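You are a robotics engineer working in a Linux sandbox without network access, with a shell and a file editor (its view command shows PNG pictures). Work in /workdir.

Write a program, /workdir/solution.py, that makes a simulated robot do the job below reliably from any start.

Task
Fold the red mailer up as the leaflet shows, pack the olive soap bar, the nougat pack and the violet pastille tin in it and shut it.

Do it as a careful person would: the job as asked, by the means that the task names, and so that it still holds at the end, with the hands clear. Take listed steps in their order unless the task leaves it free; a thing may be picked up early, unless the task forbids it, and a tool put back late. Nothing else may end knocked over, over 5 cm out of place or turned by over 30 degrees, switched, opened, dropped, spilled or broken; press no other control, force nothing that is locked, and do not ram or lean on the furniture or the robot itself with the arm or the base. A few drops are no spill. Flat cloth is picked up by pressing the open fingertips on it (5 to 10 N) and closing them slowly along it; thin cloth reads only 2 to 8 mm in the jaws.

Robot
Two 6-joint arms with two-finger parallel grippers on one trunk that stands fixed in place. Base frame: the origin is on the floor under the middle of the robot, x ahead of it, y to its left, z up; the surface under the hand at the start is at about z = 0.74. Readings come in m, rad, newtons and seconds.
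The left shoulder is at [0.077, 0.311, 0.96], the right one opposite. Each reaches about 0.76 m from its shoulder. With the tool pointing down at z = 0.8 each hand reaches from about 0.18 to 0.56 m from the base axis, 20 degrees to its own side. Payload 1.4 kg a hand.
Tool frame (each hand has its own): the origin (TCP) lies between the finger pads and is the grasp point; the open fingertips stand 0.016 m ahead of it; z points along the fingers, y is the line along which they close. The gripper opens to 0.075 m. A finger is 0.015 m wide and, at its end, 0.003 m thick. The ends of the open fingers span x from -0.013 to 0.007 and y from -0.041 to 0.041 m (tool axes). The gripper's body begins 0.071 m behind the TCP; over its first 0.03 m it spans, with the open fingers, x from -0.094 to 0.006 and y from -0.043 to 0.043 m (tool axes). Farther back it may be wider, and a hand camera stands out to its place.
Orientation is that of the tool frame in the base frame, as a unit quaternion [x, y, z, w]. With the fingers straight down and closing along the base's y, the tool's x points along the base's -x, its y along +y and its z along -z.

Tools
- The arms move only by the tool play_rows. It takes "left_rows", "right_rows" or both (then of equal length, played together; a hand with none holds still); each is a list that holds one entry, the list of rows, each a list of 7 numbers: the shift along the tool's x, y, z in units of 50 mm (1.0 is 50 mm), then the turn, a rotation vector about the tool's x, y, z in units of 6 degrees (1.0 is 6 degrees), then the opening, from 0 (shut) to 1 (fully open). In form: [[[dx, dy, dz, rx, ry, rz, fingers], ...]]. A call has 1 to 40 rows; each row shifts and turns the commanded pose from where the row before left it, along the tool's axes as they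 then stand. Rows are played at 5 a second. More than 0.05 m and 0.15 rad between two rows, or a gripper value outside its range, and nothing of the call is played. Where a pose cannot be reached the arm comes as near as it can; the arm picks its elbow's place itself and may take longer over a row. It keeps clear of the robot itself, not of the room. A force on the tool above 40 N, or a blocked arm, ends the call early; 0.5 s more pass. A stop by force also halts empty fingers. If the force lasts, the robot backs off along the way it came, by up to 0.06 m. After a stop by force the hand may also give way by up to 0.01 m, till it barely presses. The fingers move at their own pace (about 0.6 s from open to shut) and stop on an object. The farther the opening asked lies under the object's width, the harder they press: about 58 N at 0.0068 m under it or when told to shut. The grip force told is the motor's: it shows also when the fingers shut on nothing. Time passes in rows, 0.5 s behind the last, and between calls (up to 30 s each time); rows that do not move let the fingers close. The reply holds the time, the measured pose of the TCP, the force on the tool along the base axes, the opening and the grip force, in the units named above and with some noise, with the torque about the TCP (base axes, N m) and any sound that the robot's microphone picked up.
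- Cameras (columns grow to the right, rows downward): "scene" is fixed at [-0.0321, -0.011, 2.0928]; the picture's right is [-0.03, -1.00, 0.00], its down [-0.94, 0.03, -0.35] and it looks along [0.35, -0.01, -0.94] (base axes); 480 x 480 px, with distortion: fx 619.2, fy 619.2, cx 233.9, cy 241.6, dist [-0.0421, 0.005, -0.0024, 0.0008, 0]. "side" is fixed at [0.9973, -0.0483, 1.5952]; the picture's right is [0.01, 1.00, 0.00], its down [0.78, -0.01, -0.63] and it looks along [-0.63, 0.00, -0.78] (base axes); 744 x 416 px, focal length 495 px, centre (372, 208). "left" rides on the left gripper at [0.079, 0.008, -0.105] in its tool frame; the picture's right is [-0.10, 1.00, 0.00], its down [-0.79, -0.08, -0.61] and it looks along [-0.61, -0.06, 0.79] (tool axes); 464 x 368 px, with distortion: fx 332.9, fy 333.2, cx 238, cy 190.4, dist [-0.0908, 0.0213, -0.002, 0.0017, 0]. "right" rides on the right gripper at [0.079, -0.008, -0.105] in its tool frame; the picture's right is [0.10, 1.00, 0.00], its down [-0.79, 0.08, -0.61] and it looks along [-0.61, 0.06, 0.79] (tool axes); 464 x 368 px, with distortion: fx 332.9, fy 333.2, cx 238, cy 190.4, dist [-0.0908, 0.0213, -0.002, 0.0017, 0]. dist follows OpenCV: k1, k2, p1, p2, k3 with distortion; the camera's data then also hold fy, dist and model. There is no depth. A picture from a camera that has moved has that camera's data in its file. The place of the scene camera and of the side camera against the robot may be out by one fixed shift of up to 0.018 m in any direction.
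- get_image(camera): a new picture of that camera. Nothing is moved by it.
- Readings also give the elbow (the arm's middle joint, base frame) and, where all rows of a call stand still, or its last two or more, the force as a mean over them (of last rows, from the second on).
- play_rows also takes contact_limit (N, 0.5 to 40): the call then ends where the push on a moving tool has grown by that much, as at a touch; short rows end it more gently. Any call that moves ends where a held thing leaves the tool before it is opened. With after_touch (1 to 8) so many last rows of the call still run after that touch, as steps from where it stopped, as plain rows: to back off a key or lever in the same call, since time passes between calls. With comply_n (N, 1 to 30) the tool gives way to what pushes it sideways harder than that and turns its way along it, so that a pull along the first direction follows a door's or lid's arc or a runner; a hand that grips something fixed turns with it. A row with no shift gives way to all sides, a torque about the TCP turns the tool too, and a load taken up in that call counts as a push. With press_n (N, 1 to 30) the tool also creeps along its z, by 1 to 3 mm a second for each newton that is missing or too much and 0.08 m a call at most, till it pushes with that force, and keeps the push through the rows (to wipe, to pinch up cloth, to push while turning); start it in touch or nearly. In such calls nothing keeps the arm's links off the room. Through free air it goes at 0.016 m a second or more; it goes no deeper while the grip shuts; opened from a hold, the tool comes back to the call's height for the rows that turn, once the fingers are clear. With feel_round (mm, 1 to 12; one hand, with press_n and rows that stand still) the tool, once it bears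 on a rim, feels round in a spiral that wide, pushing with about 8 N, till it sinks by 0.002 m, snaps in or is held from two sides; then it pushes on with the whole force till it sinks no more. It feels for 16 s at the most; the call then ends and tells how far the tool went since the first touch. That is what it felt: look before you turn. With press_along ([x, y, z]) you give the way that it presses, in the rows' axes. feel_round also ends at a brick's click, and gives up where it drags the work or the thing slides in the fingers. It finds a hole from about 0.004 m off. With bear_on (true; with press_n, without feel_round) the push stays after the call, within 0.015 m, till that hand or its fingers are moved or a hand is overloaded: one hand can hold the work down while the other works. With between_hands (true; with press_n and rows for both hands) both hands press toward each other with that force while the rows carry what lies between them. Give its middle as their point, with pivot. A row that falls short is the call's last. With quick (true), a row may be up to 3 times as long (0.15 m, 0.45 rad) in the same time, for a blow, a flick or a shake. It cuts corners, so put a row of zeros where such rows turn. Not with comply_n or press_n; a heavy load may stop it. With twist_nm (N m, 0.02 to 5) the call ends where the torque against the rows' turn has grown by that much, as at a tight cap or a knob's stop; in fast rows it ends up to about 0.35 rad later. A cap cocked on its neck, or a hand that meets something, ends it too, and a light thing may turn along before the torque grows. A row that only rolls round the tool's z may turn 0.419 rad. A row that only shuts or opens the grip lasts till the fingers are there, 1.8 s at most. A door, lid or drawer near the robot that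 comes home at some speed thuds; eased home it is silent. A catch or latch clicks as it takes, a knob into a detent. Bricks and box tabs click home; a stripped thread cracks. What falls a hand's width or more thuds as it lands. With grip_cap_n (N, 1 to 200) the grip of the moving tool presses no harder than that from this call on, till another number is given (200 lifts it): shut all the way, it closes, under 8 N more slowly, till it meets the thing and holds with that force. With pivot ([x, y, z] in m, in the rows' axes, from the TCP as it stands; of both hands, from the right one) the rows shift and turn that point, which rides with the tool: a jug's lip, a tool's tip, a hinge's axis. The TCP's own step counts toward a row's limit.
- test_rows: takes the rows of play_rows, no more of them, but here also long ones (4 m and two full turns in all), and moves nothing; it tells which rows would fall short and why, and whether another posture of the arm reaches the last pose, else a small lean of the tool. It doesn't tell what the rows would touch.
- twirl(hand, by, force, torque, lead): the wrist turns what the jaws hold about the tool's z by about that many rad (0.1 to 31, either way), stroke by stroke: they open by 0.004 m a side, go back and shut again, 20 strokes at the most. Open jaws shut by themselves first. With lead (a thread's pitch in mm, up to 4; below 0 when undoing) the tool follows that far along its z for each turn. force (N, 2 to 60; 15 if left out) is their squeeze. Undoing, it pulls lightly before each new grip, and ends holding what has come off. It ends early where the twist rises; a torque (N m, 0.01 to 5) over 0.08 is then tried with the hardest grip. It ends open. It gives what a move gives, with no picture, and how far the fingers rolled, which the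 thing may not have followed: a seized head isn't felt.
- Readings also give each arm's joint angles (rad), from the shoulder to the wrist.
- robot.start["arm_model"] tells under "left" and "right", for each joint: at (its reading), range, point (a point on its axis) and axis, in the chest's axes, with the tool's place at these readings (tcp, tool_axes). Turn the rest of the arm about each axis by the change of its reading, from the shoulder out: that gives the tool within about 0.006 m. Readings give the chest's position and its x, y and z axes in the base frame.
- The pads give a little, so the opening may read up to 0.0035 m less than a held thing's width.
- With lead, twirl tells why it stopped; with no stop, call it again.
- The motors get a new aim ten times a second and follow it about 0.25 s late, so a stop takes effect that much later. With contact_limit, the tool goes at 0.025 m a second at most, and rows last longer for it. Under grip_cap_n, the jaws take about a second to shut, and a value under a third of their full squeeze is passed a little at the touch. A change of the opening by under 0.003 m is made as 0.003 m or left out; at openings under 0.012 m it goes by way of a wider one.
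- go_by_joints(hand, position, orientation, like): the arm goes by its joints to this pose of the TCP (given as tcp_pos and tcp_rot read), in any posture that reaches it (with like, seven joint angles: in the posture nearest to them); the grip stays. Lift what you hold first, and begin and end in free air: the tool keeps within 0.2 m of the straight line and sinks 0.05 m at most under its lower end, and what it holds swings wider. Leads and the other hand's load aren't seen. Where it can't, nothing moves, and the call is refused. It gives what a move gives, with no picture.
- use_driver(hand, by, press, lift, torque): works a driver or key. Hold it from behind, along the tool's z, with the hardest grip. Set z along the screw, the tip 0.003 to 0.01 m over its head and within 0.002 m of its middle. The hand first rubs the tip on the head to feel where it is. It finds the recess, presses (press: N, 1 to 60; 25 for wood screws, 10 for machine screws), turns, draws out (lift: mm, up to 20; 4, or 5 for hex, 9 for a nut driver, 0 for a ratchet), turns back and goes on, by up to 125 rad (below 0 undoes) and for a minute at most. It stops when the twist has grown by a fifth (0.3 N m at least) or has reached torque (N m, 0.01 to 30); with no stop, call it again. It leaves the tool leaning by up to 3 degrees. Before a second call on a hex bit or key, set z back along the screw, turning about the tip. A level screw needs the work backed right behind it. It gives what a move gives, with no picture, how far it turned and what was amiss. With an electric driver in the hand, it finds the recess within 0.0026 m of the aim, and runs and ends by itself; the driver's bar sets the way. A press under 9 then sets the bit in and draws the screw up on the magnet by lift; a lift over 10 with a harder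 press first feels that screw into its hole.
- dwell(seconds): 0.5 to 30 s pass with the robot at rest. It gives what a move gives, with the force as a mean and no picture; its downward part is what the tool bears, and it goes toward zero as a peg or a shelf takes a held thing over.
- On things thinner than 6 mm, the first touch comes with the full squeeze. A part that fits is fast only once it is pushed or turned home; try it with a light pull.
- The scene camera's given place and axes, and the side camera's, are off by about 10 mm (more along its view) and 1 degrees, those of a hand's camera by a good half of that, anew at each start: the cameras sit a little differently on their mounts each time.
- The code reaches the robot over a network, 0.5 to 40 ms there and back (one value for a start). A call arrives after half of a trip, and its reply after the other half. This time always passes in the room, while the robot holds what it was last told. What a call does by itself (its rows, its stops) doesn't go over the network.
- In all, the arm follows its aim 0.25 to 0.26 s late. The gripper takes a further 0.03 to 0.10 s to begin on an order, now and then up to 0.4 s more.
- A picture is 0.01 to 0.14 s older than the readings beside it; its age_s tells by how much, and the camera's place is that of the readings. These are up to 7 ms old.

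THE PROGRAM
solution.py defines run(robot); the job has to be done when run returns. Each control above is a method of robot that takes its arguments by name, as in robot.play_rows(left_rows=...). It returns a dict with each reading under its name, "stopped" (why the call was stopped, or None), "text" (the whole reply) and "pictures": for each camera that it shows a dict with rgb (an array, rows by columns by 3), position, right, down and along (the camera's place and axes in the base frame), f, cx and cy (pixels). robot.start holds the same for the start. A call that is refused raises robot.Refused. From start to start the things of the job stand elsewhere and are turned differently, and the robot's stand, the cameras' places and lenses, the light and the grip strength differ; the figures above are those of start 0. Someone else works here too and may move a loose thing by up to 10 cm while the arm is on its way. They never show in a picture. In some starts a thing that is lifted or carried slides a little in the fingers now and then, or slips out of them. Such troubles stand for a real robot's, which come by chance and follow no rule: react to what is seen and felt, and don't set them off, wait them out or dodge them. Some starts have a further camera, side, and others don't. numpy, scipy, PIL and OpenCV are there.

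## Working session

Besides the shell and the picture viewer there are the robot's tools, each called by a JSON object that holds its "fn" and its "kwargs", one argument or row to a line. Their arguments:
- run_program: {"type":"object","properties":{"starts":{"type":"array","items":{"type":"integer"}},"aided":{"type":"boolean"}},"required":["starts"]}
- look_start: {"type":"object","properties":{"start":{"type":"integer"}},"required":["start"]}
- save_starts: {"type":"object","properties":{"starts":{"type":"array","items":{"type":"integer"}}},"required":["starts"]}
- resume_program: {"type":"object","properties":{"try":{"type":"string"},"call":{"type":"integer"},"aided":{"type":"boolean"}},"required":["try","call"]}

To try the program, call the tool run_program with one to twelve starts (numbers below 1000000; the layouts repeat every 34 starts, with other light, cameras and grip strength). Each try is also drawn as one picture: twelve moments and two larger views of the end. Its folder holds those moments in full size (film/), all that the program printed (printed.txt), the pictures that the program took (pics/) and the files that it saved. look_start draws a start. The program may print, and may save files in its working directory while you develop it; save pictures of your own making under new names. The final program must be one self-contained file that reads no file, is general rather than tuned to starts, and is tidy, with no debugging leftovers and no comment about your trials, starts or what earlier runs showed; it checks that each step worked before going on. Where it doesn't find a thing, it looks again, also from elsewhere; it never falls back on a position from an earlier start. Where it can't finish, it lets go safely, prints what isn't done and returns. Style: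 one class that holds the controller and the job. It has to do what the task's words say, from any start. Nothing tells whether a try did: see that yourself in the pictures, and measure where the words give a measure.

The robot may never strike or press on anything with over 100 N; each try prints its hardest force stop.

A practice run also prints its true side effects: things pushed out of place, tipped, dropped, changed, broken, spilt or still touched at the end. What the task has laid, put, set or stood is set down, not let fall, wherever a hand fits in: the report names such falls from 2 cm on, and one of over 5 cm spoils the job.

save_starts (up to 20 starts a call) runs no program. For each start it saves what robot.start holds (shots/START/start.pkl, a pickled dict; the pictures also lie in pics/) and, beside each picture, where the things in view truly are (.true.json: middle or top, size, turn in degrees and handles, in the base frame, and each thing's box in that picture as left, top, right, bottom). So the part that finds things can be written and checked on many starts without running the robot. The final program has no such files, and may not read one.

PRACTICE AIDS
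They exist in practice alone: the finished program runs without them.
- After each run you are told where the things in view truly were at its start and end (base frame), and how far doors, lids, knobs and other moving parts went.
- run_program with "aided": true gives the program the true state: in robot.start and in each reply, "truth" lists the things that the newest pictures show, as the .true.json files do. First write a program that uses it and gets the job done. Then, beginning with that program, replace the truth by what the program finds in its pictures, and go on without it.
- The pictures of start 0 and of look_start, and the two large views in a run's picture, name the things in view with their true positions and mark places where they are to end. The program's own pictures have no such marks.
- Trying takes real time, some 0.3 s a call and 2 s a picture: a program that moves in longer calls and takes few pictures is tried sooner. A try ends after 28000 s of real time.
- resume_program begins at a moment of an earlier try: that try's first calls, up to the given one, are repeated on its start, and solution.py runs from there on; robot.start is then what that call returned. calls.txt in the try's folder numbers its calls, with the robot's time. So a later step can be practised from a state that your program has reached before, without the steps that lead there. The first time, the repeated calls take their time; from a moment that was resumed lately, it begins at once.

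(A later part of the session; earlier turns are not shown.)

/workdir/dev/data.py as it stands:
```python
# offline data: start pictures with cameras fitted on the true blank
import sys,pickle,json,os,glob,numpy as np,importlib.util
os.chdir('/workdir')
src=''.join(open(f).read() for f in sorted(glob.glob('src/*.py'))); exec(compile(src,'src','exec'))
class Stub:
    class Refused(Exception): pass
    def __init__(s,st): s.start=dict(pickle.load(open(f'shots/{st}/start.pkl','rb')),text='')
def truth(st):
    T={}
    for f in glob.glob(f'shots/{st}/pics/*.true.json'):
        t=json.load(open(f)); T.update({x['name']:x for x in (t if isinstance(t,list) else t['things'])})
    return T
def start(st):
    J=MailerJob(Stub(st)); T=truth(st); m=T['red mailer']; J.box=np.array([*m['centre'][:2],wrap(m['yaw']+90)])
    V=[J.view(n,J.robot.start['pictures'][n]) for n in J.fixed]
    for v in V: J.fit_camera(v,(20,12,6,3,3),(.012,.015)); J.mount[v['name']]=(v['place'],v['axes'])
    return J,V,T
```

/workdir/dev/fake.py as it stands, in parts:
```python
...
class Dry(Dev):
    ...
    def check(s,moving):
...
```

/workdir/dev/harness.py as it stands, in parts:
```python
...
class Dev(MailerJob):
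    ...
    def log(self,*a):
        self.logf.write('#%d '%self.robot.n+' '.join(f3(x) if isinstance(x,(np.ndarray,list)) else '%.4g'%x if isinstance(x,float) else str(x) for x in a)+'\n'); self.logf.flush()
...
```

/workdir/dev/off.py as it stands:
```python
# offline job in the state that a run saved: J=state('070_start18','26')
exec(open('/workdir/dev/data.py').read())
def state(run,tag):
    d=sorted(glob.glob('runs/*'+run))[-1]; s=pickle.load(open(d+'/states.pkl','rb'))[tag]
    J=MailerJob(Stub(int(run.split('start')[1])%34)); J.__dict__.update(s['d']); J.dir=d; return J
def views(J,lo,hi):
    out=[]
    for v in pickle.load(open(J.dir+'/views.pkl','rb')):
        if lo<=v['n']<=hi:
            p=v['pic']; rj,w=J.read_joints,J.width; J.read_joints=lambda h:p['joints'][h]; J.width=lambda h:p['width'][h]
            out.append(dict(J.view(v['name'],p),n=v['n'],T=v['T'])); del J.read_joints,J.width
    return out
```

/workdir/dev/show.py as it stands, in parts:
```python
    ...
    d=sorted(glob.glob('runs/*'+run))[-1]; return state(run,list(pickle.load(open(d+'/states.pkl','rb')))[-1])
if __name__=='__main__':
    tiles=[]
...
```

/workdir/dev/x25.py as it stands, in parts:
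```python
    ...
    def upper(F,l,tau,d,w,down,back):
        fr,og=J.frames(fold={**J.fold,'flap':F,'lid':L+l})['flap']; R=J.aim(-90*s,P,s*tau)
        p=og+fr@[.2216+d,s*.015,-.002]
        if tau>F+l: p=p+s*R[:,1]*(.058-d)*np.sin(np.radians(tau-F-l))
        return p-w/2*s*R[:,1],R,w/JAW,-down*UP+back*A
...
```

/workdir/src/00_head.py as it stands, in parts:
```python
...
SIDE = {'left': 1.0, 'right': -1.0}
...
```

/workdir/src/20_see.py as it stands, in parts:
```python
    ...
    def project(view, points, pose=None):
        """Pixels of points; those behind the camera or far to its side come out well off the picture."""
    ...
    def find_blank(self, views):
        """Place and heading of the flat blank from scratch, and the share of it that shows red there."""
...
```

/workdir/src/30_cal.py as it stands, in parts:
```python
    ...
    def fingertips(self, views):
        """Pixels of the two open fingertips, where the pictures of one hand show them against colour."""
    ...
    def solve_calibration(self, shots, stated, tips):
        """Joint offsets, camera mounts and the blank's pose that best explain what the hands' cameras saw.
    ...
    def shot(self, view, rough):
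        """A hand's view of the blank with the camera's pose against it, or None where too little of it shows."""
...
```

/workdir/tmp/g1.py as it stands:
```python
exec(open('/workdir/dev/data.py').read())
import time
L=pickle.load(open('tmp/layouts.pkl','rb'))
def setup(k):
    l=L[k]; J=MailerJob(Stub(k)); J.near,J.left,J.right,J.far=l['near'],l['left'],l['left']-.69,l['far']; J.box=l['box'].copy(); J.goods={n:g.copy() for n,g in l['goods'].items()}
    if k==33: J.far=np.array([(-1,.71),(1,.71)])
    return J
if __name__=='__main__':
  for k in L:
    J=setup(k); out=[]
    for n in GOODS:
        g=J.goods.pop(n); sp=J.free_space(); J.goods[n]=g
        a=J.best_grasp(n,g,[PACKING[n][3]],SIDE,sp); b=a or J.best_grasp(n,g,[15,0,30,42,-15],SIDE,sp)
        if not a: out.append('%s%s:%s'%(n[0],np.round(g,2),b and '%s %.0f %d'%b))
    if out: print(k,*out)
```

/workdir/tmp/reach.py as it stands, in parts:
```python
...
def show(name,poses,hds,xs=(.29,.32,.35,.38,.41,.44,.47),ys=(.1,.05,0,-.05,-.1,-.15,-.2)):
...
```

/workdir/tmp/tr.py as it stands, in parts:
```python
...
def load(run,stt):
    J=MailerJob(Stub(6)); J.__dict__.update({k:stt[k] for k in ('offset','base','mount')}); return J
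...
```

View /workdir/tmp/m.png

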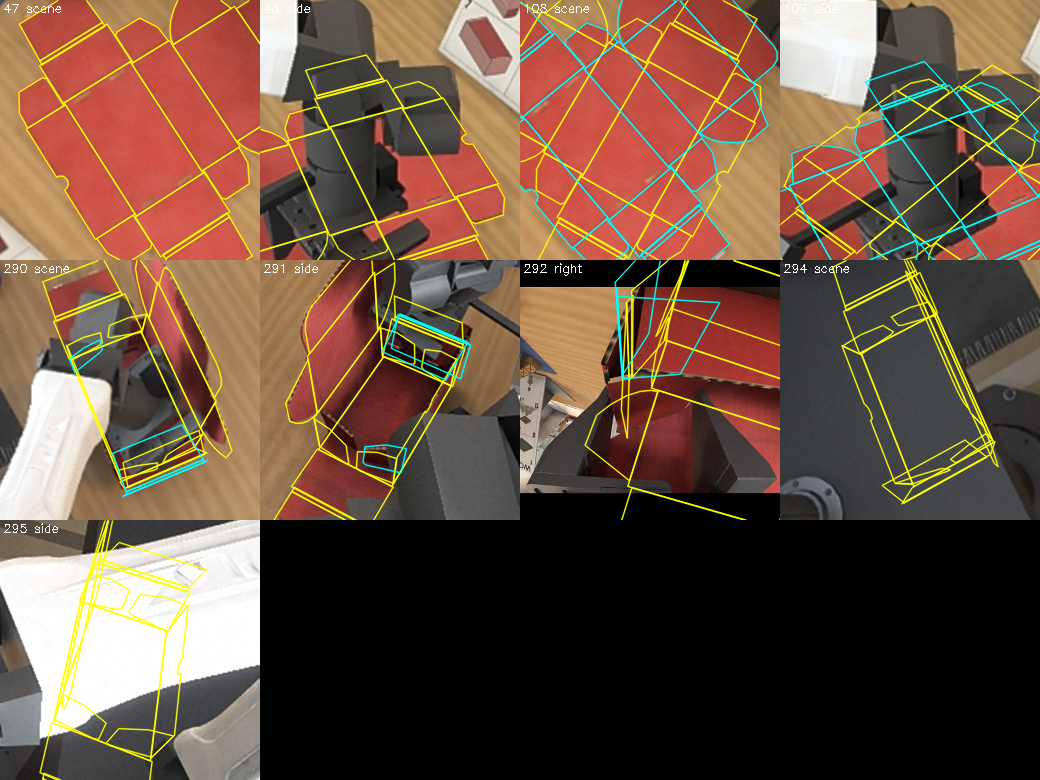

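```bash
cd /workdir && python3 - <<'EOF'
import pickle,glob,numpy as np,re
w=lambda d:(d+180)%360-180
for d in sorted(glob.glob('runs/07[04]_*')):
    F=pickle.load(open(d+'/fits.pkl','rb')); S=pickle.load(open(d+'/states.pkl','rb')); out=[]
    for n,k in re.findall(r'#(\d+) > (\d+) turning',open(d+'/log.txt').read()):
        f=next(f for f in F if min(f['views'])>int(n)); b0=S[k]['d']['box']; b1=f['before'][0]; m=f['T']['red mailer']
        out.append('%.0f/%.0f'%(w(m['yaw']+90-b0[2]),w(b1[2]-b0[2])))
    print(d[5:],out)
EOF
dev/tr 074_start4 270 294 r | cut -c1-80; echo; dev/tr 074_start28 246 262 r | cut -c1-80
```

```text
070_start15 ['-54/-77', '-32/-53', '-2/-12']
070_start18 ['-47/-84', '-15/-23']
070_start2 ['-45/-63']
070_start6 ['-55/-75', '-5/-14']
074_start14 ['7/83', '-99/13']
074_start15 ['-53/-77', '-32/-54', '-3/-13']
074_start18 ['-49/-84', '-13/-21']
074_start2 ['-38/-63', '-6/-14']
074_start28 ['-43/-57']
074_start4 ['-29/-42']
074_start6 ['-54/-75', '-5/-15']
074_start8 ['-47/-78', '-24/-43', '-4/-12']
#270 r at [6 -90 25] err [-4 4 0] F [1 -1 1] cmdF [0 0 0] w 21.5
#271 r at [9 -89 26] err [-1 1 -2] F [-0 -1 -0] cmdF [0 0 0] w 11.9
#272 r at [8 -89 25] err [-2 1 -3] F [1 4 -1] cmdF [0 0 0] w 11.9
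#273 r at [7 -89 25] err [-3 2 -3] F [2 3 -0] cmdF [0 0 0] w 8.7
#274 r at [6 -89 30] err [-4 6 4] F [-6 -11 10] cmdF [0 0 -7] w 12.5
#275 r at [1 -93 18] err [-9 1 -9] F [-1 -3 7] cmdF [0 0 -7] w 18.3
#276 r at [5 -89 20] err [-5 2 -8] F [-1 -0 -0] cmdF [0 0 0] w 13.3
#277 r at [5 -89 21] err [-5 1 -7] F [2 1 -0] cmdF [0 0 0] w 13.3
#278 r at [6 -90 22] err [-4 0 -7] F [3 5 -0] cmdF [0 0 0] w 8.7
#279 r at [4 -89 27] err [-6 5 1] F [-6 -15 11] cmdF [0 0 -7] w 11.9
#280 r at [1 -95 9] err [-9 -0 -18] F [1 -1 6] cmdF [0 0 -7] w 18.8
#281 r at [6 -90 19] err [-4 0 -9] F [1 0 0] cmdF [0 0 0] w 11.9
#282 r at [5 -91 20] err [-5 -0 -9] F [-0 1 -3] cmdF [0 0 0] w 11.9
#283 r at [5 -91 20] err [-5 -0 -8] F [3 2 0] cmdF [0 0 0] w 8.7
#284 r at [6 -90 28] err [-4 5 2] F [-4 -10 10] cmdF [0 0 -7] w 11.6
#285 r at [1 -95 13] err [-9 0 -14] F [0 -1 5] cmdF [0 0 -7] w 18.3
#286 r at [5 -90 19] err [-5 5 -7] F [0 -1 -2] cmdF [0 0 0] w 44.7
#287 r at [1 -90 65] err [-9 5 -31] F [0 1 -8] cmdF [0 0 0] w 60.9
#288 r at [4 -91 85] err [-6 4 -11] F [-1 -1 -3] cmdF [0 0 0] w 60.6
#289 r at [5 -91 86] err [-5 4 -10] F [0 1 -3] cmdF [0 0 0] w 60.6

#246 r at [2 -186 55] err [2 1 1] F [-2 -3 4] cmdF [0 0 0] w 0.0
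#247 r at [-1 -83 30] err [-1 -4 2] F [-1 -2 2] cmdF [0 -2 -1] w 43.7
#248 r at [4 -87 26] err [-6 -3 1] F [-2 -0 1] cmdF [0 -2 -1] w 43.7
#249 r at [6 -90 28] err [-4 -1 3] F [-1 -1 3] cmdF [0 0 0] w 16.8
#250 r at [8 -90 29] err [-2 5 5] F [-3 -4 2] cmdF [0 0 0] w 14.9
#251 r at [9 -90 30] err [-1 5 6] F [-1 -1 2] cmdF [0 0 0] w 20.2
#252 r at [10 -88 30] err [0 2 2] F [0 -0 -1] cmdF [0 0 0] w 12.7
#253 r at [10 -88 30] err [-0 3 2] F [-0 0 -2] cmdF [0 0 0] w 13.0
#254 r at [10 -89 29] err [-0 2 1] F [-2 -1 1] cmdF [0 0 0] w 8.6
#255 r at [8 -89 29] err [-2 6 3] F [-5 -9 9] cmdF [0 0 -7] w 12.7
#256 r at [4 -91 17] err [-6 3 -9] F [-1 -4 5] cmdF [0 0 -7] w 15.8
#257 r at [10 -93 26] err [-0 2 -0] F [-0 -1 -0] cmdF [0 0 0] w 45.1
#258 r at [10 -94 98] err [-0 1 2] F [0 0 -1] cmdF [0 0 0] w 60.0
#259 r at [10 -94 98] err [-0 1 2] F [0 0 -0] cmdF [0 0 0] w 60.0
#260 r at [10 -94 98] err [-0 1 2] F [1 -1 -0] cmdF [0 0 0] w 60.0
```

```bash
cd /workdir && cat > dev/ang <<'EOF'
#!/usr/bin/env python3
# ang RUN_startN lo hi KEY... : fresh true angles at each picture
import pickle,glob,sys,numpy as np
d=sorted(glob.glob('/workdir/runs/*'+sys.argv[1]))[-1]; lo,hi=int(sys.argv[2]),int(sys.argv[3]); last=None
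S=lambda n:(''.join(w[0] for w in n.split()).upper() if ' ' in n else n)
for v in pickle.load(open(d+'/views.pkl','rb')):
    if lo<=v['n']<=hi:
        s=' '.join('%s=%.1f'%(S(k),t['now']) for k,t in sorted(v['T'].items()) if 'now' in t and S(k) in sys.argv[4:] and v['age'][k]>=v['n']-2)
        if s!=last: print(v['n'],s)
        last=s
EOF
chmod +x dev/ang; for s in 4 28 8 2 6 15 18; do n=$(grep -m1 "locking right" runs/074_start$s/log.txt | cut -d' ' -f1 | tr -d '#'); echo "s$s $(dev/ang 074_start$s $n $((n+22)) back front RBE RFE lid| tail -1)"; done; dev/ang 074_start4 288 293 back front RBE RFE RO RT RI; dev/tr 074_start4 262 269 r| cut -c1-80; dev/tr 074_start28 241 245 r| cut -c1-80; cat dev/x2[6-9].py dev/w*.py 2>/dev/null | head -50 | cut -c1-200
```

```text
s4 260 back=71.1 front=91.4 RFE=87.4
s28 241 back=70.1 front=90.6 RFE=86.1
s8 333 back=71.8 front=91.1 RFE=87.2
s2 247 back=72.2 front=91.0 RFE=87.1
s6 230 back=72.9 front=90.1 RFE=86.4
s15 204 back=72.6 front=89.9 RFE=86.1
s18 224 back=72.8 front=89.2 RFE=85.5
290 back=82.6 front=88.3 RBE=87.6 RFE=88.5 RI=92.6 RO=80.8 RT=29.9
#262 r at [118 -107 116] err [-1 3 0] F [8 -0 -2] cmdF [0 0 0] w 0.0
#263 r at [96 -107 125] err [-2 3 -1] F [-0 1 0] cmdF [0 0 0] w 0.0
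#264 r at [102 -157 151] err [-5 5 -2] F [5 -0 -1] cmdF [0 0 0] w 0.0
#265 r at [-1 -178 62] err [-1 1 -2] F [-1 -2 1] cmdF [0 0 0] w 0.0
#266 r at [-2 -85 24] err [-2 -6 -3] F [-1 -3 2] cmdF [0 -2 -1] w 45.2
#267 r at [3 -88 21] err [-7 -5 -4] F [-3 0 2] cmdF [0 -2 -1] w 45.2
#268 r at [5 -92 23] err [-5 -3 -1] F [-5 -11 4] cmdF [0 0 0] w 17.7
#269 r at [5 -92 25] err [-5 3 1] F [-2 -2 2] cmdF [0 0 0] w 16.2
#243 r at [122 -111 114] err [-0 -1 1] F [3 -1 0] cmdF [0 0 0] w 0.0
#244 r at [97 -109 129] err [-0 1 4] F [-7 0 1] cmdF [0 0 0] w 0.0
#245 r at [105 -161 158] err [-2 1 4] F [-7 2 -0] cmdF [0 0 0] w 0.0
def A(J,tag,side='right'):
    n=J.robot.n
    for c in ('side','scene'): J.look(c)
    J.log(' ',tag,*['%s=%.1f'%(SHORT[k],J.T[k]['now']) for k in ('front','back',side+' front ear',side+' back ear',side+' outer',side+' top',side+' inner') if J.age.get(k,0)>n],'t%g'%J.T['red mailer']
def experiment(J):
    self=J; side='right'; s=SIDE[side]; panel=f'{side} outer'
    J.wait(8); A(J,'waited')
    path = self.shove(panel, (self.fold[panel] - 14, 0, 0.2 * s, 0, 33, -52 * s), (60, 0, 0.197 * s, 0, 33, -42 * s),(90, 0, 0.197 * s, 0, 33, -20 * s))
    self.travel(side, path[0], 0.04 * path[0][1][:, 2]); A(J,'there')
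    K=[(0, 0.034, 0, 20, 2), (30, 0.034, 0.5, 20, 3.5), (60, 0.034, 0.76, 18, 3), (90, 0.036, 0.7, 10, 3),(120, 0.042, 0.68, -4, 3), (150, 0.05, 0.58, -14, 2)]
    self.play({side:path+self.roll_over(side,*K)}); A(J,'roll150')
    for i in range(3): J.wait(4); A(J,'dwell')
    self.fold.update({panel: 90, f'{side} top': 90, f'{side} inner': 90})
    self.move(side, (*self.clasp(side, 14, 0.034, 0.04)[:2], 0.58), step=0.008); A(J,'astride'); J.mark('astride')
    self.play({side: [self.clasp(side, 14, 0.036, 0.03)] * 3}, grip_cap_n=45); A(J,'closed')
    w=self.width(side)
    self.move(side, (*self.clasp(side, 14, 0.038)[:2],(w+.002)/JAW),(*self.clasp(side, 2, 0.036)[:2],0.0125/JAW), step=0.003); A(J,'unrolled')
    self.grip(side, 0.0); A(J,'shut')
    self.move(side, (*self.clasp(side, 14, 0.036)[:3],-6*UP), step=0.003); A(J,'rolled')
    self.move(side, (*self.clasp(side, 20, 0.036)[:2],0.013/JAW), step=0.003); A(J,'rolled2')
    self.move(side, (*self.clasp(side, 25, 0.036)[:2],0.017/JAW), step=0.003); A(J,'rolled3')
    self.move(side, (None,None,0.026/JAW,FREE)); A(J,'ajar')
    self.grip(side, 0.6, grip_cap_n=200); A(J,'open')
    self.let_go(side,.8); A(J,'off'); J.mark('off')
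def A(J,tag,side='right'):
    n=J.robot.n
    for c in ('side','scene'): J.look(c)
    J.log(' ',tag,*['%s=%.1f'%(SHORT[k],J.T[k]['now']) for k in ('front','back',side+' front ear',side+' back ear',side+' outer',side+' top',side+' inner') if J.age.get(k,0)>n],'t%g'%J.T['red mailer']
```

```bash
cd /workdir; for s in 4 28 8 15; do echo "s$s $(dev/ang 074_start$s 120 262 back | tr '\n' ' ')"; done
```

```text
s4 124 back=42.9 130  135 back=43.0 149  172 back=83.7 176 back=79.9 195 back=71.8 198  200 back=71.8 218  221 back=71.8 225 back=71.3 241 back=71.4 244  247 back=71.4 251 back=71.1 
s28 122  127 back=84.6 147  152 back=84.6 156 back=80.5 172 back=75.2 175  178 back=75.2 182 back=74.6 195  198 back=74.6 202 back=73.8 219 back=69.3 222  224 back=69.3 228 back=70.1 261 back=88.0 
s8 121 back=-0.0 126  143 back=-0.0 160  188 back=-0.0 212  215 back=40.1 221  225 back=41.8 239  245 back=85.0 249 back=80.6 
s15 120 back=41.4 133  138 back=84.5 142 back=79.5 158 back=74.6 161  163 back=74.6 167 back=74.1 184 back=72.8 187  189 back=72.8 193 back=72.6 223 back=87.9 231  235 back=88.0 262  
```

```bash
cd /workdir
for s in 15 8 6 4; do echo "s$s $(dev/ang 074_start$s 150 380 LFE LBE | awk 'NF>1' | tr '\n' '|' | cut -c1-420)"; done; dev/tr 074_start15 143 157 l | cut -c1-80; dev/tr 074_start15 240 251 l | cut -c1-80
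```

```text
s15 158 LBE=80.0 LFE=77.2|163 LBE=80.0 LFE=77.2|167 LBE=79.9 LFE=77.1|189 LBE=79.9 LFE=77.1|223 LBE=79.9|235 LFE=77.1|239 LBE=79.9 LFE=77.0|252 LFE=77.2|273 LFE=77.0|277 LBE=79.7 LFE=77.0|287 LFE=77.2|308 LFE=77.0|312 LBE=79.6 LFE=76.9|322 LFE=77.2|342 LFE=77.0|346 LBE=79.5 LFE=77.0|360 LFE=77.2|
s8 188 LBE=0.1|215 LBE=0.1 LFE=-8.1|225 LBE=0.1 LFE=-8.1|239 LFE=-8.1|245 LBE=-7.7 LFE=-8.1|267 LBE=77.6 LFE=79.0|273 LBE=77.6 LFE=79.0|277 LBE=77.6 LFE=78.9|287 LBE=77.6 LFE=80.9|292 LBE=77.6 LFE=80.9|296 LBE=77.6 LFE=80.8|318 LBE=77.6 LFE=80.8|354 LFE=80.7|370 LBE=77.5 LFE=80.7|
s6 158 LBE=81.1 LFE=78.9|165 LBE=81.1 LFE=78.9|188 LBE=81.1 LFE=78.9|192 LBE=81.0 LFE=78.9|216 LBE=81.0 LFE=78.9|220 LBE=81.0 LFE=78.8|255 LBE=80.9|257 LBE=80.9 LFE=78.8|270 LBE=80.9 LFE=78.8|305 LBE=89.5 LFE=89.5|318 LFE=89.5|
s4 150 LFE=-9.8|154 LBE=-1.2 LFE=-9.8|168 LFE=-9.8|172 LBE=-1.2 LFE=-9.8|195 LBE=80.2 LFE=81.1|198 LFE=81.1|200 LBE=80.2 LFE=81.1|215 LBE=80.2 LFE=83.2|218 LFE=83.2|221 LBE=80.2 LFE=83.2|225 LBE=80.1 LFE=83.2|241 LFE=83.2|247 LBE=80.1 LFE=83.2|251 LBE=80.1 LFE=83.1|290 LBE=80.0 LFE=72.5|294 LBE=79.5 LFE=72.5|297 LBE=79.5|
#144 l at [87 136 18] err [3 2 2] F [0 -0 0] cmdF [0 0 0] w 0.0
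#145 l at [83 135 15] err [-1 1 -2] F [-1 -0 1] cmdF [0 0 0] w 0.0
#146 l at [45 130 18] err [4 3 -7] F [3 1 -2] cmdF [0 0 0] w 0.0
#147 l at [29 63 19] err [-4 1 -7] F [2 0 -3] cmdF [0 0 0] w 0.0
#148 l at [28 63 18] err [-4 1 -7] F [0 0 0] cmdF [0 0 0] w 0.0
#149 l at [-16 125 61] err [-2 -1 -7] F [1 -0 -2] cmdF [0 0 0] w 0.0
#150 l at [-93 134 21] err [-0 -1 -0] F [1 2 -1] cmdF [0 0 0] w 0.0
#151 l at [-47 130 20] err [-5 1 -1] F [-2 0 2] cmdF [0 0 0] w 0.0
#152 l at [-24 68 15] err [1 2 -6] F [-0 2 -2] cmdF [0 0 0] w 0.0
#153 l at [-24 68 15] err [1 2 -6] F [1 1 0] cmdF [0 0 0] w 0.0
#154 l at [-51 141 59] err [-3 -1 -5] F [1 -0 -3] cmdF [0 0 0] w 0.0
#155 l at [-52 141 59] err [-3 -1 -5] F [0 -1 -1] cmdF [0 0 0] w 0.0
#156 l at [-52 141 59] err [-3 -1 -5] F [-0 -1 -1] cmdF [0 0 0] w 0.0
#157 l at [-8 112 151] err [-1 -1 -1] F [3 -2 0] cmdF [0 0 0] w 74.9
#241 l at [-8 215 15] err [-1 -1 0] F [-4 1 2] cmdF [0 0 0] w 41.4
#242 l at [-10 216 13] err [-2 0 -2] F [3 -1 -3] cmdF [0 0 0] w 41.4
#243 l at [-8 216 13] err [-1 1 -2] F [2 -0 -1] cmdF [0 0 0] w 41.4
#244 l at [-9 217 14] err [-2 1 -1] F [-0 1 -0] cmdF [0 0 0] w 41.4
#245 l at [-8 215 15] err [-0 -0 0] F [2 -1 -3] cmdF [0 0 0] w 41.4
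#246 l at [-6 214 5] err [2 6 -2] F [-5 5 4] cmdF [-0 -2 -5] w 41.4
#247 l at [-6 203 6] err [1 -5 -0] F [3 2 -1] cmdF [0 -6 -4] w 41.8
#248 l at [2 200 30] err [1 -3 2] F [2 0 -0] cmdF [0 -3 -0] w 38.8
#249 l at [1 56 124] err [1 -11 11] F [-2 4 -1] cmdF [-0 -1 -0] w 33.1
#250 l at [1 56 124] err [1 -11 11] F [-1 0 0] cmdF [-0 -1 -0] w 33.1
#251 l at [0 173 124] err [1 -1 0] F [-0 -1 -1] cmdF [0 0 0] w 33.1
```

```bash
cd /workdir && dev/lg 074 18 | head -12 | cut -c1-260; python3 - <<'EOF'
exec(open('/workdir/dev/show.py').read().split("if __name__")[0])
J=state('074_start18','20'); print(J.near,J.left,J.right,{k:np.round(v,3) for k,v in J.goods.items()})
tiles=[]
for v in views(J,0,470):
    if v['name']=='side':
        c=J.project(v,np.array([.53,-.34,.76])).astype(int); im=v['rgb'][max(c[1]-30,0):c[1]+30,c[0]-30:c[0]+30,::-1]
        im=cv2.resize(im,(96,96)); cv2.putText(im,str(v['n']),(2,10),0,.4,(0,255,255),1); tiles.append(im)
tiles=tiles[::2]
while len(tiles)%12: tiles.append(tiles[0]*0)
cv2.imwrite('tmp/m.png',np.vstack([np.hstack(tiles[i:i+12]) for i in range(0,len(tiles),12)]))
EOF
```

```text
== 074_start18
#36 5 moving pastille tin aside | ~ UNREACH left [.6033 .3043 .7816] -.03126 [-.016 1.259 .5537 1.069 1.539 -.0051]
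#60 6 turning blank | = B(468 104 -54) d(-18 -15 35)
#68 7 turning blank | = B(479 112 -67) d(-5 -0 7)
#77 8 raising front wall | = B(479 112 -67) | = B(474 109 -76) d(4 -11 -1) front=86/90 back=?/45 RFE=-8/-0
#102 9 raising back wall | = B(474 109 -76) back=46 LFE=-8/1 | = B(470 91 -25) | = B(470 91 -25) | = B(469 91 -26) back=?/85
#130 10 folding left ears | = B(469 91 -26) back=84 LBE=-6/-0 | = B(441 55 3) d(1 5 -1) RBE=-6/-1 | = B(440 55 3) back=74 LFE=82/6 LBE=80/84
#158 11 folding left ears | = B(440 55 3) LFE=82/6 | = B(440 54 4) front=90 LFE=82/6 | = B(439 54 5) 
#178 12 folding right ears | = B(440 54 4) | = B(442 75 0) d(2 -5 0) | = B(441 75 -0) RFE=81/85 RBE=84
#205 13 locking right wall | = B(442 75 -0) | = B(451 67 -12) | = B(452 67 -12) RFE=86 RO=49 | ~ STOP stopped in row 2 (right hand): the held thing left the tool; the commanded pose is now the measured one [] | ~ SOUND click, click | = B(451 67 -11) back=88 RF
#256 14 locking left wall | = B(453 67 -11) e(1 -0 1) RT=94/90 RI=86/90 | = B(462 29 18) d(2 9 2) e(2 1 1) | = B(463 27 19) e(3 -1 2) LO=48 | ~ STOP stopped in row 2 (left hand): the held thing left the tool; the commanded pose is now the measured one [] | ~ S
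#305 15 packing soap bar | = B(460 30 16) e(1 3 0) | = B(449 55 -0) d(9 -5 -0) e(2 -1 -0)
0.3760000000000003 0.400000000000001 -0.2879999999999996 {'nougat pack': array([ 0.464, -0.233, -0.801])}
```

View /workdir/tmp/m.png

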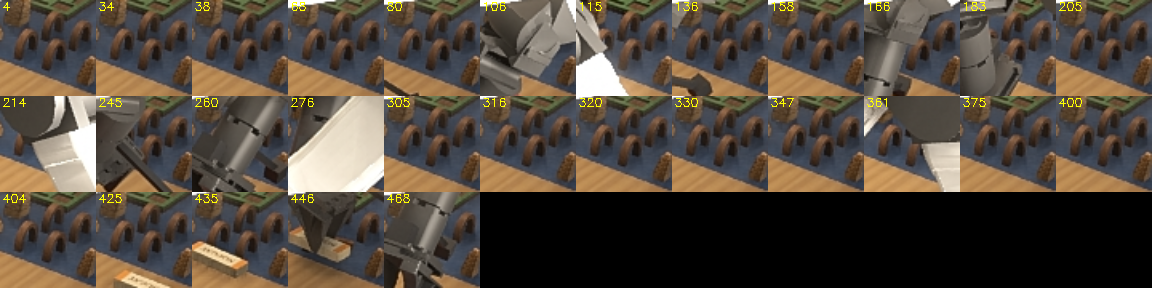

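```bash
cd /workdir
cat > tmp/c8.py <<'EOF'
exec(open('/workdir/dev/off.py').read())
import sys
run=sys.argv[1]; J=state(run,'1'); stated=dict(J.mount)
V=pickle.load(open(J.dir+'/views.pkl','rb')); ns=[v['n'] for v in V if v['n']<int(sys.argv[2])]
one=lambda n:views(J,n,n)[0]
fixed=[one(n) for n in ns[:2]]; J.box,q=J.find_blank(fixed); print(J.box,q,fixed[0]['T']['red mailer']['centre'],fixed[0]['T']['red mailer']['yaw']+90)
shots=[];tips=[];tiles=[];hv={'left':[],'right':[]}
for n in ns[2:]:
    v=one(n); hand=v['name']
    if hand not in SIDE: break
    hv[hand].append(v)
    s=J.shot(v,rough=not any(d[0]['name']==hand for d in shots)); m=0
    if s: shots.append(s); m=J.solve_calibration(shots,stated,tips)
    print(n,hand,v['matched'],v['missed'],bool(s),round(m,2))
    if len(hv[hand])==6: tips+=[(hv[hand][0],*t) for t in J.fingertips(hv[hand])]
    tiles.append(cv2.resize(np.where(v['red'][...,None],v['rgb']*[1,.6,.6],np.where(v['ground'][...,None],v['rgb']*[.6,1,.6],v['rgb'])).astype('u1')[...,::-1],None,fx=.42,fy=.42))
print(J.solve_calibration(shots,stated,tips),len(tips))
cv2.imwrite('tmp/m.png',np.vstack([np.hstack(tiles[i:i+6]) for i in (0,6)]))
EOF
python3 tmp/c8.py 074_start8 30
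```

```text
[ 0.428  0.06  16.   ] 0.73900753 [0.438, 0.067, 0.741] 15.0
6 left 214 2 True 0.02
8 left 230 0 True 0.13
10 left 202 4 True 0.51
12 left 172 3 True 0.56
14 left 142 2 True 0.58
16 left 197 3 True 0.56
19 right 216 8 True 0.53
21 right 191 6 True 6.15
23 right 201 2 True 5.82
25 right 170 0 True 5.62
27 right 195 4 True 5.47
29 right 218 2 True 5.24
5.162489215089953 4
```

View /workdir/tmp/m.png

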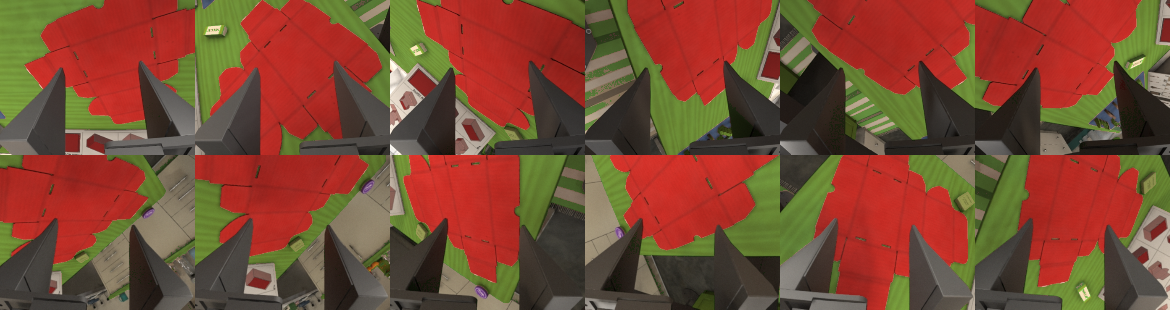

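```bash
cd /workdir && dev/tx 074_start8 20 22 | grep -E "^#|clock|right_joint|right_tcp_pos|age|reach|stop" | cut -c1-220; dev/tx 074_start8 18 19 | grep -E "^#|clock|right_joint|right_tcp_pos|age|reach|stop" | cut -c1-220
```

```text
#20
clock: 37.0
right_tcp_pos: [0.4727, -0.0489, 0.8757]
right_joint angles: [0.354, 1.173, 0.0, 0.531, 1.419, 0.969, -0.056]
#21
#22
clock: 41.9
right_tcp_pos: [0.3139, -0.0054, 0.8838]
right_joint angles: [1.121, 0.463, 0.0, 1.759, 0.702, 2.098, -0.457]
#18
clock: 34.6
right_tcp_pos: [0.3835, -0.0614, 0.8909]
right_joint angles: [0.41, 0.546, 0.0, 1.573, 0.846, 0.981, -0.068]
#19
```

```bash
cd /workdir && dev/tr 074_start15 252 263 | cut -c1-80; dev/tr 074_start6 477 484 l | cut -c1-80;  dev/tr 074_start28 485 497 l | cut -c1-80; cat dev/ed.py; cat tmp/g2.py | head -30
```

```text
#256 l at [-0 174 125] err [0 0 1] F [-0 -1 -1] cmdF [0 0 0] w 52.1
#256 r at [-55 -52 36] err [0 0 0] F [-0 -1 14] cmdF [0 0 0] w 2.3
#257 l at [-28 201 216] err [0 1 0] F [-1 -0 -2] cmdF [0 0 0] w 52.1
#257 r at [-55 -52 36] err [-0 0 0] F [-0 -2 15] cmdF [0 0 0] w 2.3
#258 l at [-28 201 216] err [0 1 0] F [0 -1 -1] cmdF [0 0 0] w 52.1
#258 r at [-71 -61 13] err [-16 -9 -22] F [1 1 5] cmdF [0 0 0] w 21.3
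#259 l at [-28 201 216] err [0 1 0] F [-1 0 -1] cmdF [0 0 0] w 52.1
#259 r at [-78 -94 101] err [-23 -10 -33] F [0 -0 -1] cmdF [0 0 0] w 21.3
#260 r at [-78 -94 101] err [-23 -10 -33] F [-1 -1 -1] cmdF [0 0 0] w 21.3
#477 l at [36 13 190] err [-1 1 -4] F [-6 6 -1] cmdF [0 0 0] w 56.0
#478 l at [38 11 194] err [1 -1 0] F [-3 2 -2] cmdF [0 0 0] w 56.0
#481 l at [3 4 119] err [28 -8 39] F [4 2 10] cmdF [0 0 -4] w 36.0
#482 l at [-2 3 115] err [24 -9 36] F [4 1 13] cmdF [-1 0 -7] w 36.0
#483 l at [-8 2 110] err [17 -10 31] F [2 4 18] cmdF [-2 0 -9] w 36.0
#484 l at [-17 2 85] err [37 -10 19] F [1 3 12] cmdF [-0 -0 -9] w 70.3
#486 l at [-25 -3 74] err [3 -15 23] F [-2 1 6] cmdF [0 0 0] w 55.9
#487 l at [-22 -2 72] err [6 -14 21] F [-2 -0 13] cmdF [0 0 0] w 55.7
#488 l at [-22 -3 71] err [7 -15 19] F [-3 0 16] cmdF [0 0 0] w 55.7
#489 l at [-21 -2 70] err [7 -14 18] F [-5 2 19] cmdF [0 0 0] w 55.7
#490 l at [-22 -1 68] err [6 -13 17] F [-5 3 21] cmdF [0 0 0] w 55.7
#491 l at [-22 0 65] err [6 -12 14] F [-7 3 24] cmdF [0 0 0] w 55.7
#494 l at [-24 0 65] err [-2 -0 -1] F [-7 2 23] cmdF [0 0 0] w 74.4
#495 l at [-46 79 80] err [-21 47 -84] F [-2 1 0] cmdF [0 0 0] w 74.6
#496 l at [-73 496 277] err [41 -48 47] F [2 -1 1] cmdF [0 0 0] w 74.9
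#497 l at [-75 497 279] err [38 -47 49] F [1 -1 1] cmdF [0 0 0] w 74.9
import re,os
os.chdir('/workdir')
import glob
def sub(a,b,n=1):
    fs=[f for f in sorted(glob.glob('src/*.py')) if a in open(f).read()]; assert fs and (n==0 or sum(open(f).read().count(a) for f in fs)==1),('sub',len(fs),a)
    for f in fs: t=open(f).read(); open(f,'w').write(t.replace(a,b))
def fn(name,new):
    for f in sorted(glob.glob('src/*.py')):
        t=open(f).read(); m=re.search(r'^(    @staticmethod\n)?    def %s\(.*?(?=\n\n    (def |@static|# ---)|\n*\Z|\n\n\ndef run)'%name,t,re.S|re.M)
        if m: open(f,'w').write(t[:m.start()]+new.strip('\n')+t[m.end():] if new else t[:m.start()].rstrip('\n')+t[m.end():]); return
    assert 0,name
__name__='x'
exec(open('/workdir/tmp/g1.py').read())
SS=pickle.load(open('tmp/stations.pkl','rb'))
order=list(STATIONS); tot=0
import sys
for k in list(L)[int(sys.argv[1])::2]:
    J=setup(k); J.stations=SS[k]; out=[]
    for i,now in enumerate([('blank','overbend','back'),('left ears',),('right ears',),('right wall',),('left wall',)]):
        later=order[order.index(now[0]):order.index('packing')]
        for rep in range(2):
          for n in GOODS:
            g=J.goods[n]
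            if J.clear_of_work(J.outline(n,g),now).min()<.002:
                sp=J.surroundings(n); G=[b for p in (15,30,42,0) for b in [J.best_grasp(n,g,[p],SIDE,sp)] if b]; tot+=1
                try: gr,J.goods[n]=J.free_place(n,G or [('left' if g[1]>0 else 'right',0,15)],sp,now,later); out.append(str(i)+n[0]+('' if G else '!')+('' if gr[0][0]==('r' if n[0]=='n' else 'l') else 'X')+'(%.0f,%.0f)'%tuple(J.goods[n][:2]*100))
                except Hindered: out.append(str(i)+n[0]+'NONE')
        J.box=J.stations[now[-1]]; J.fold.update(front=90,back=85)
        if i>=3:
            s=now[0].split()[0]; J.fold.update({s+' outer':90,s+' top':90,s+' inner':90})
        if i==1: J.fold.update({'left front ear':85,'left back ear':85})
        if i==2: J.fold.update({'right front ear':85,'right back ear':85})
    J.box=J.stations['packing']
    for n in GOODS:
        if not J.best_grasp(n,J.goods[n],[PACKING[n][3]],SIDE,J.surroundings(n)): out.append('P'+n[0]+('' if J.best_grasp(n,J.goods[n],[15,30,42,0],SIDE,J.surroundings(n)) else '!'))
    print(k,*out,end=' | ')
print(tot)
```

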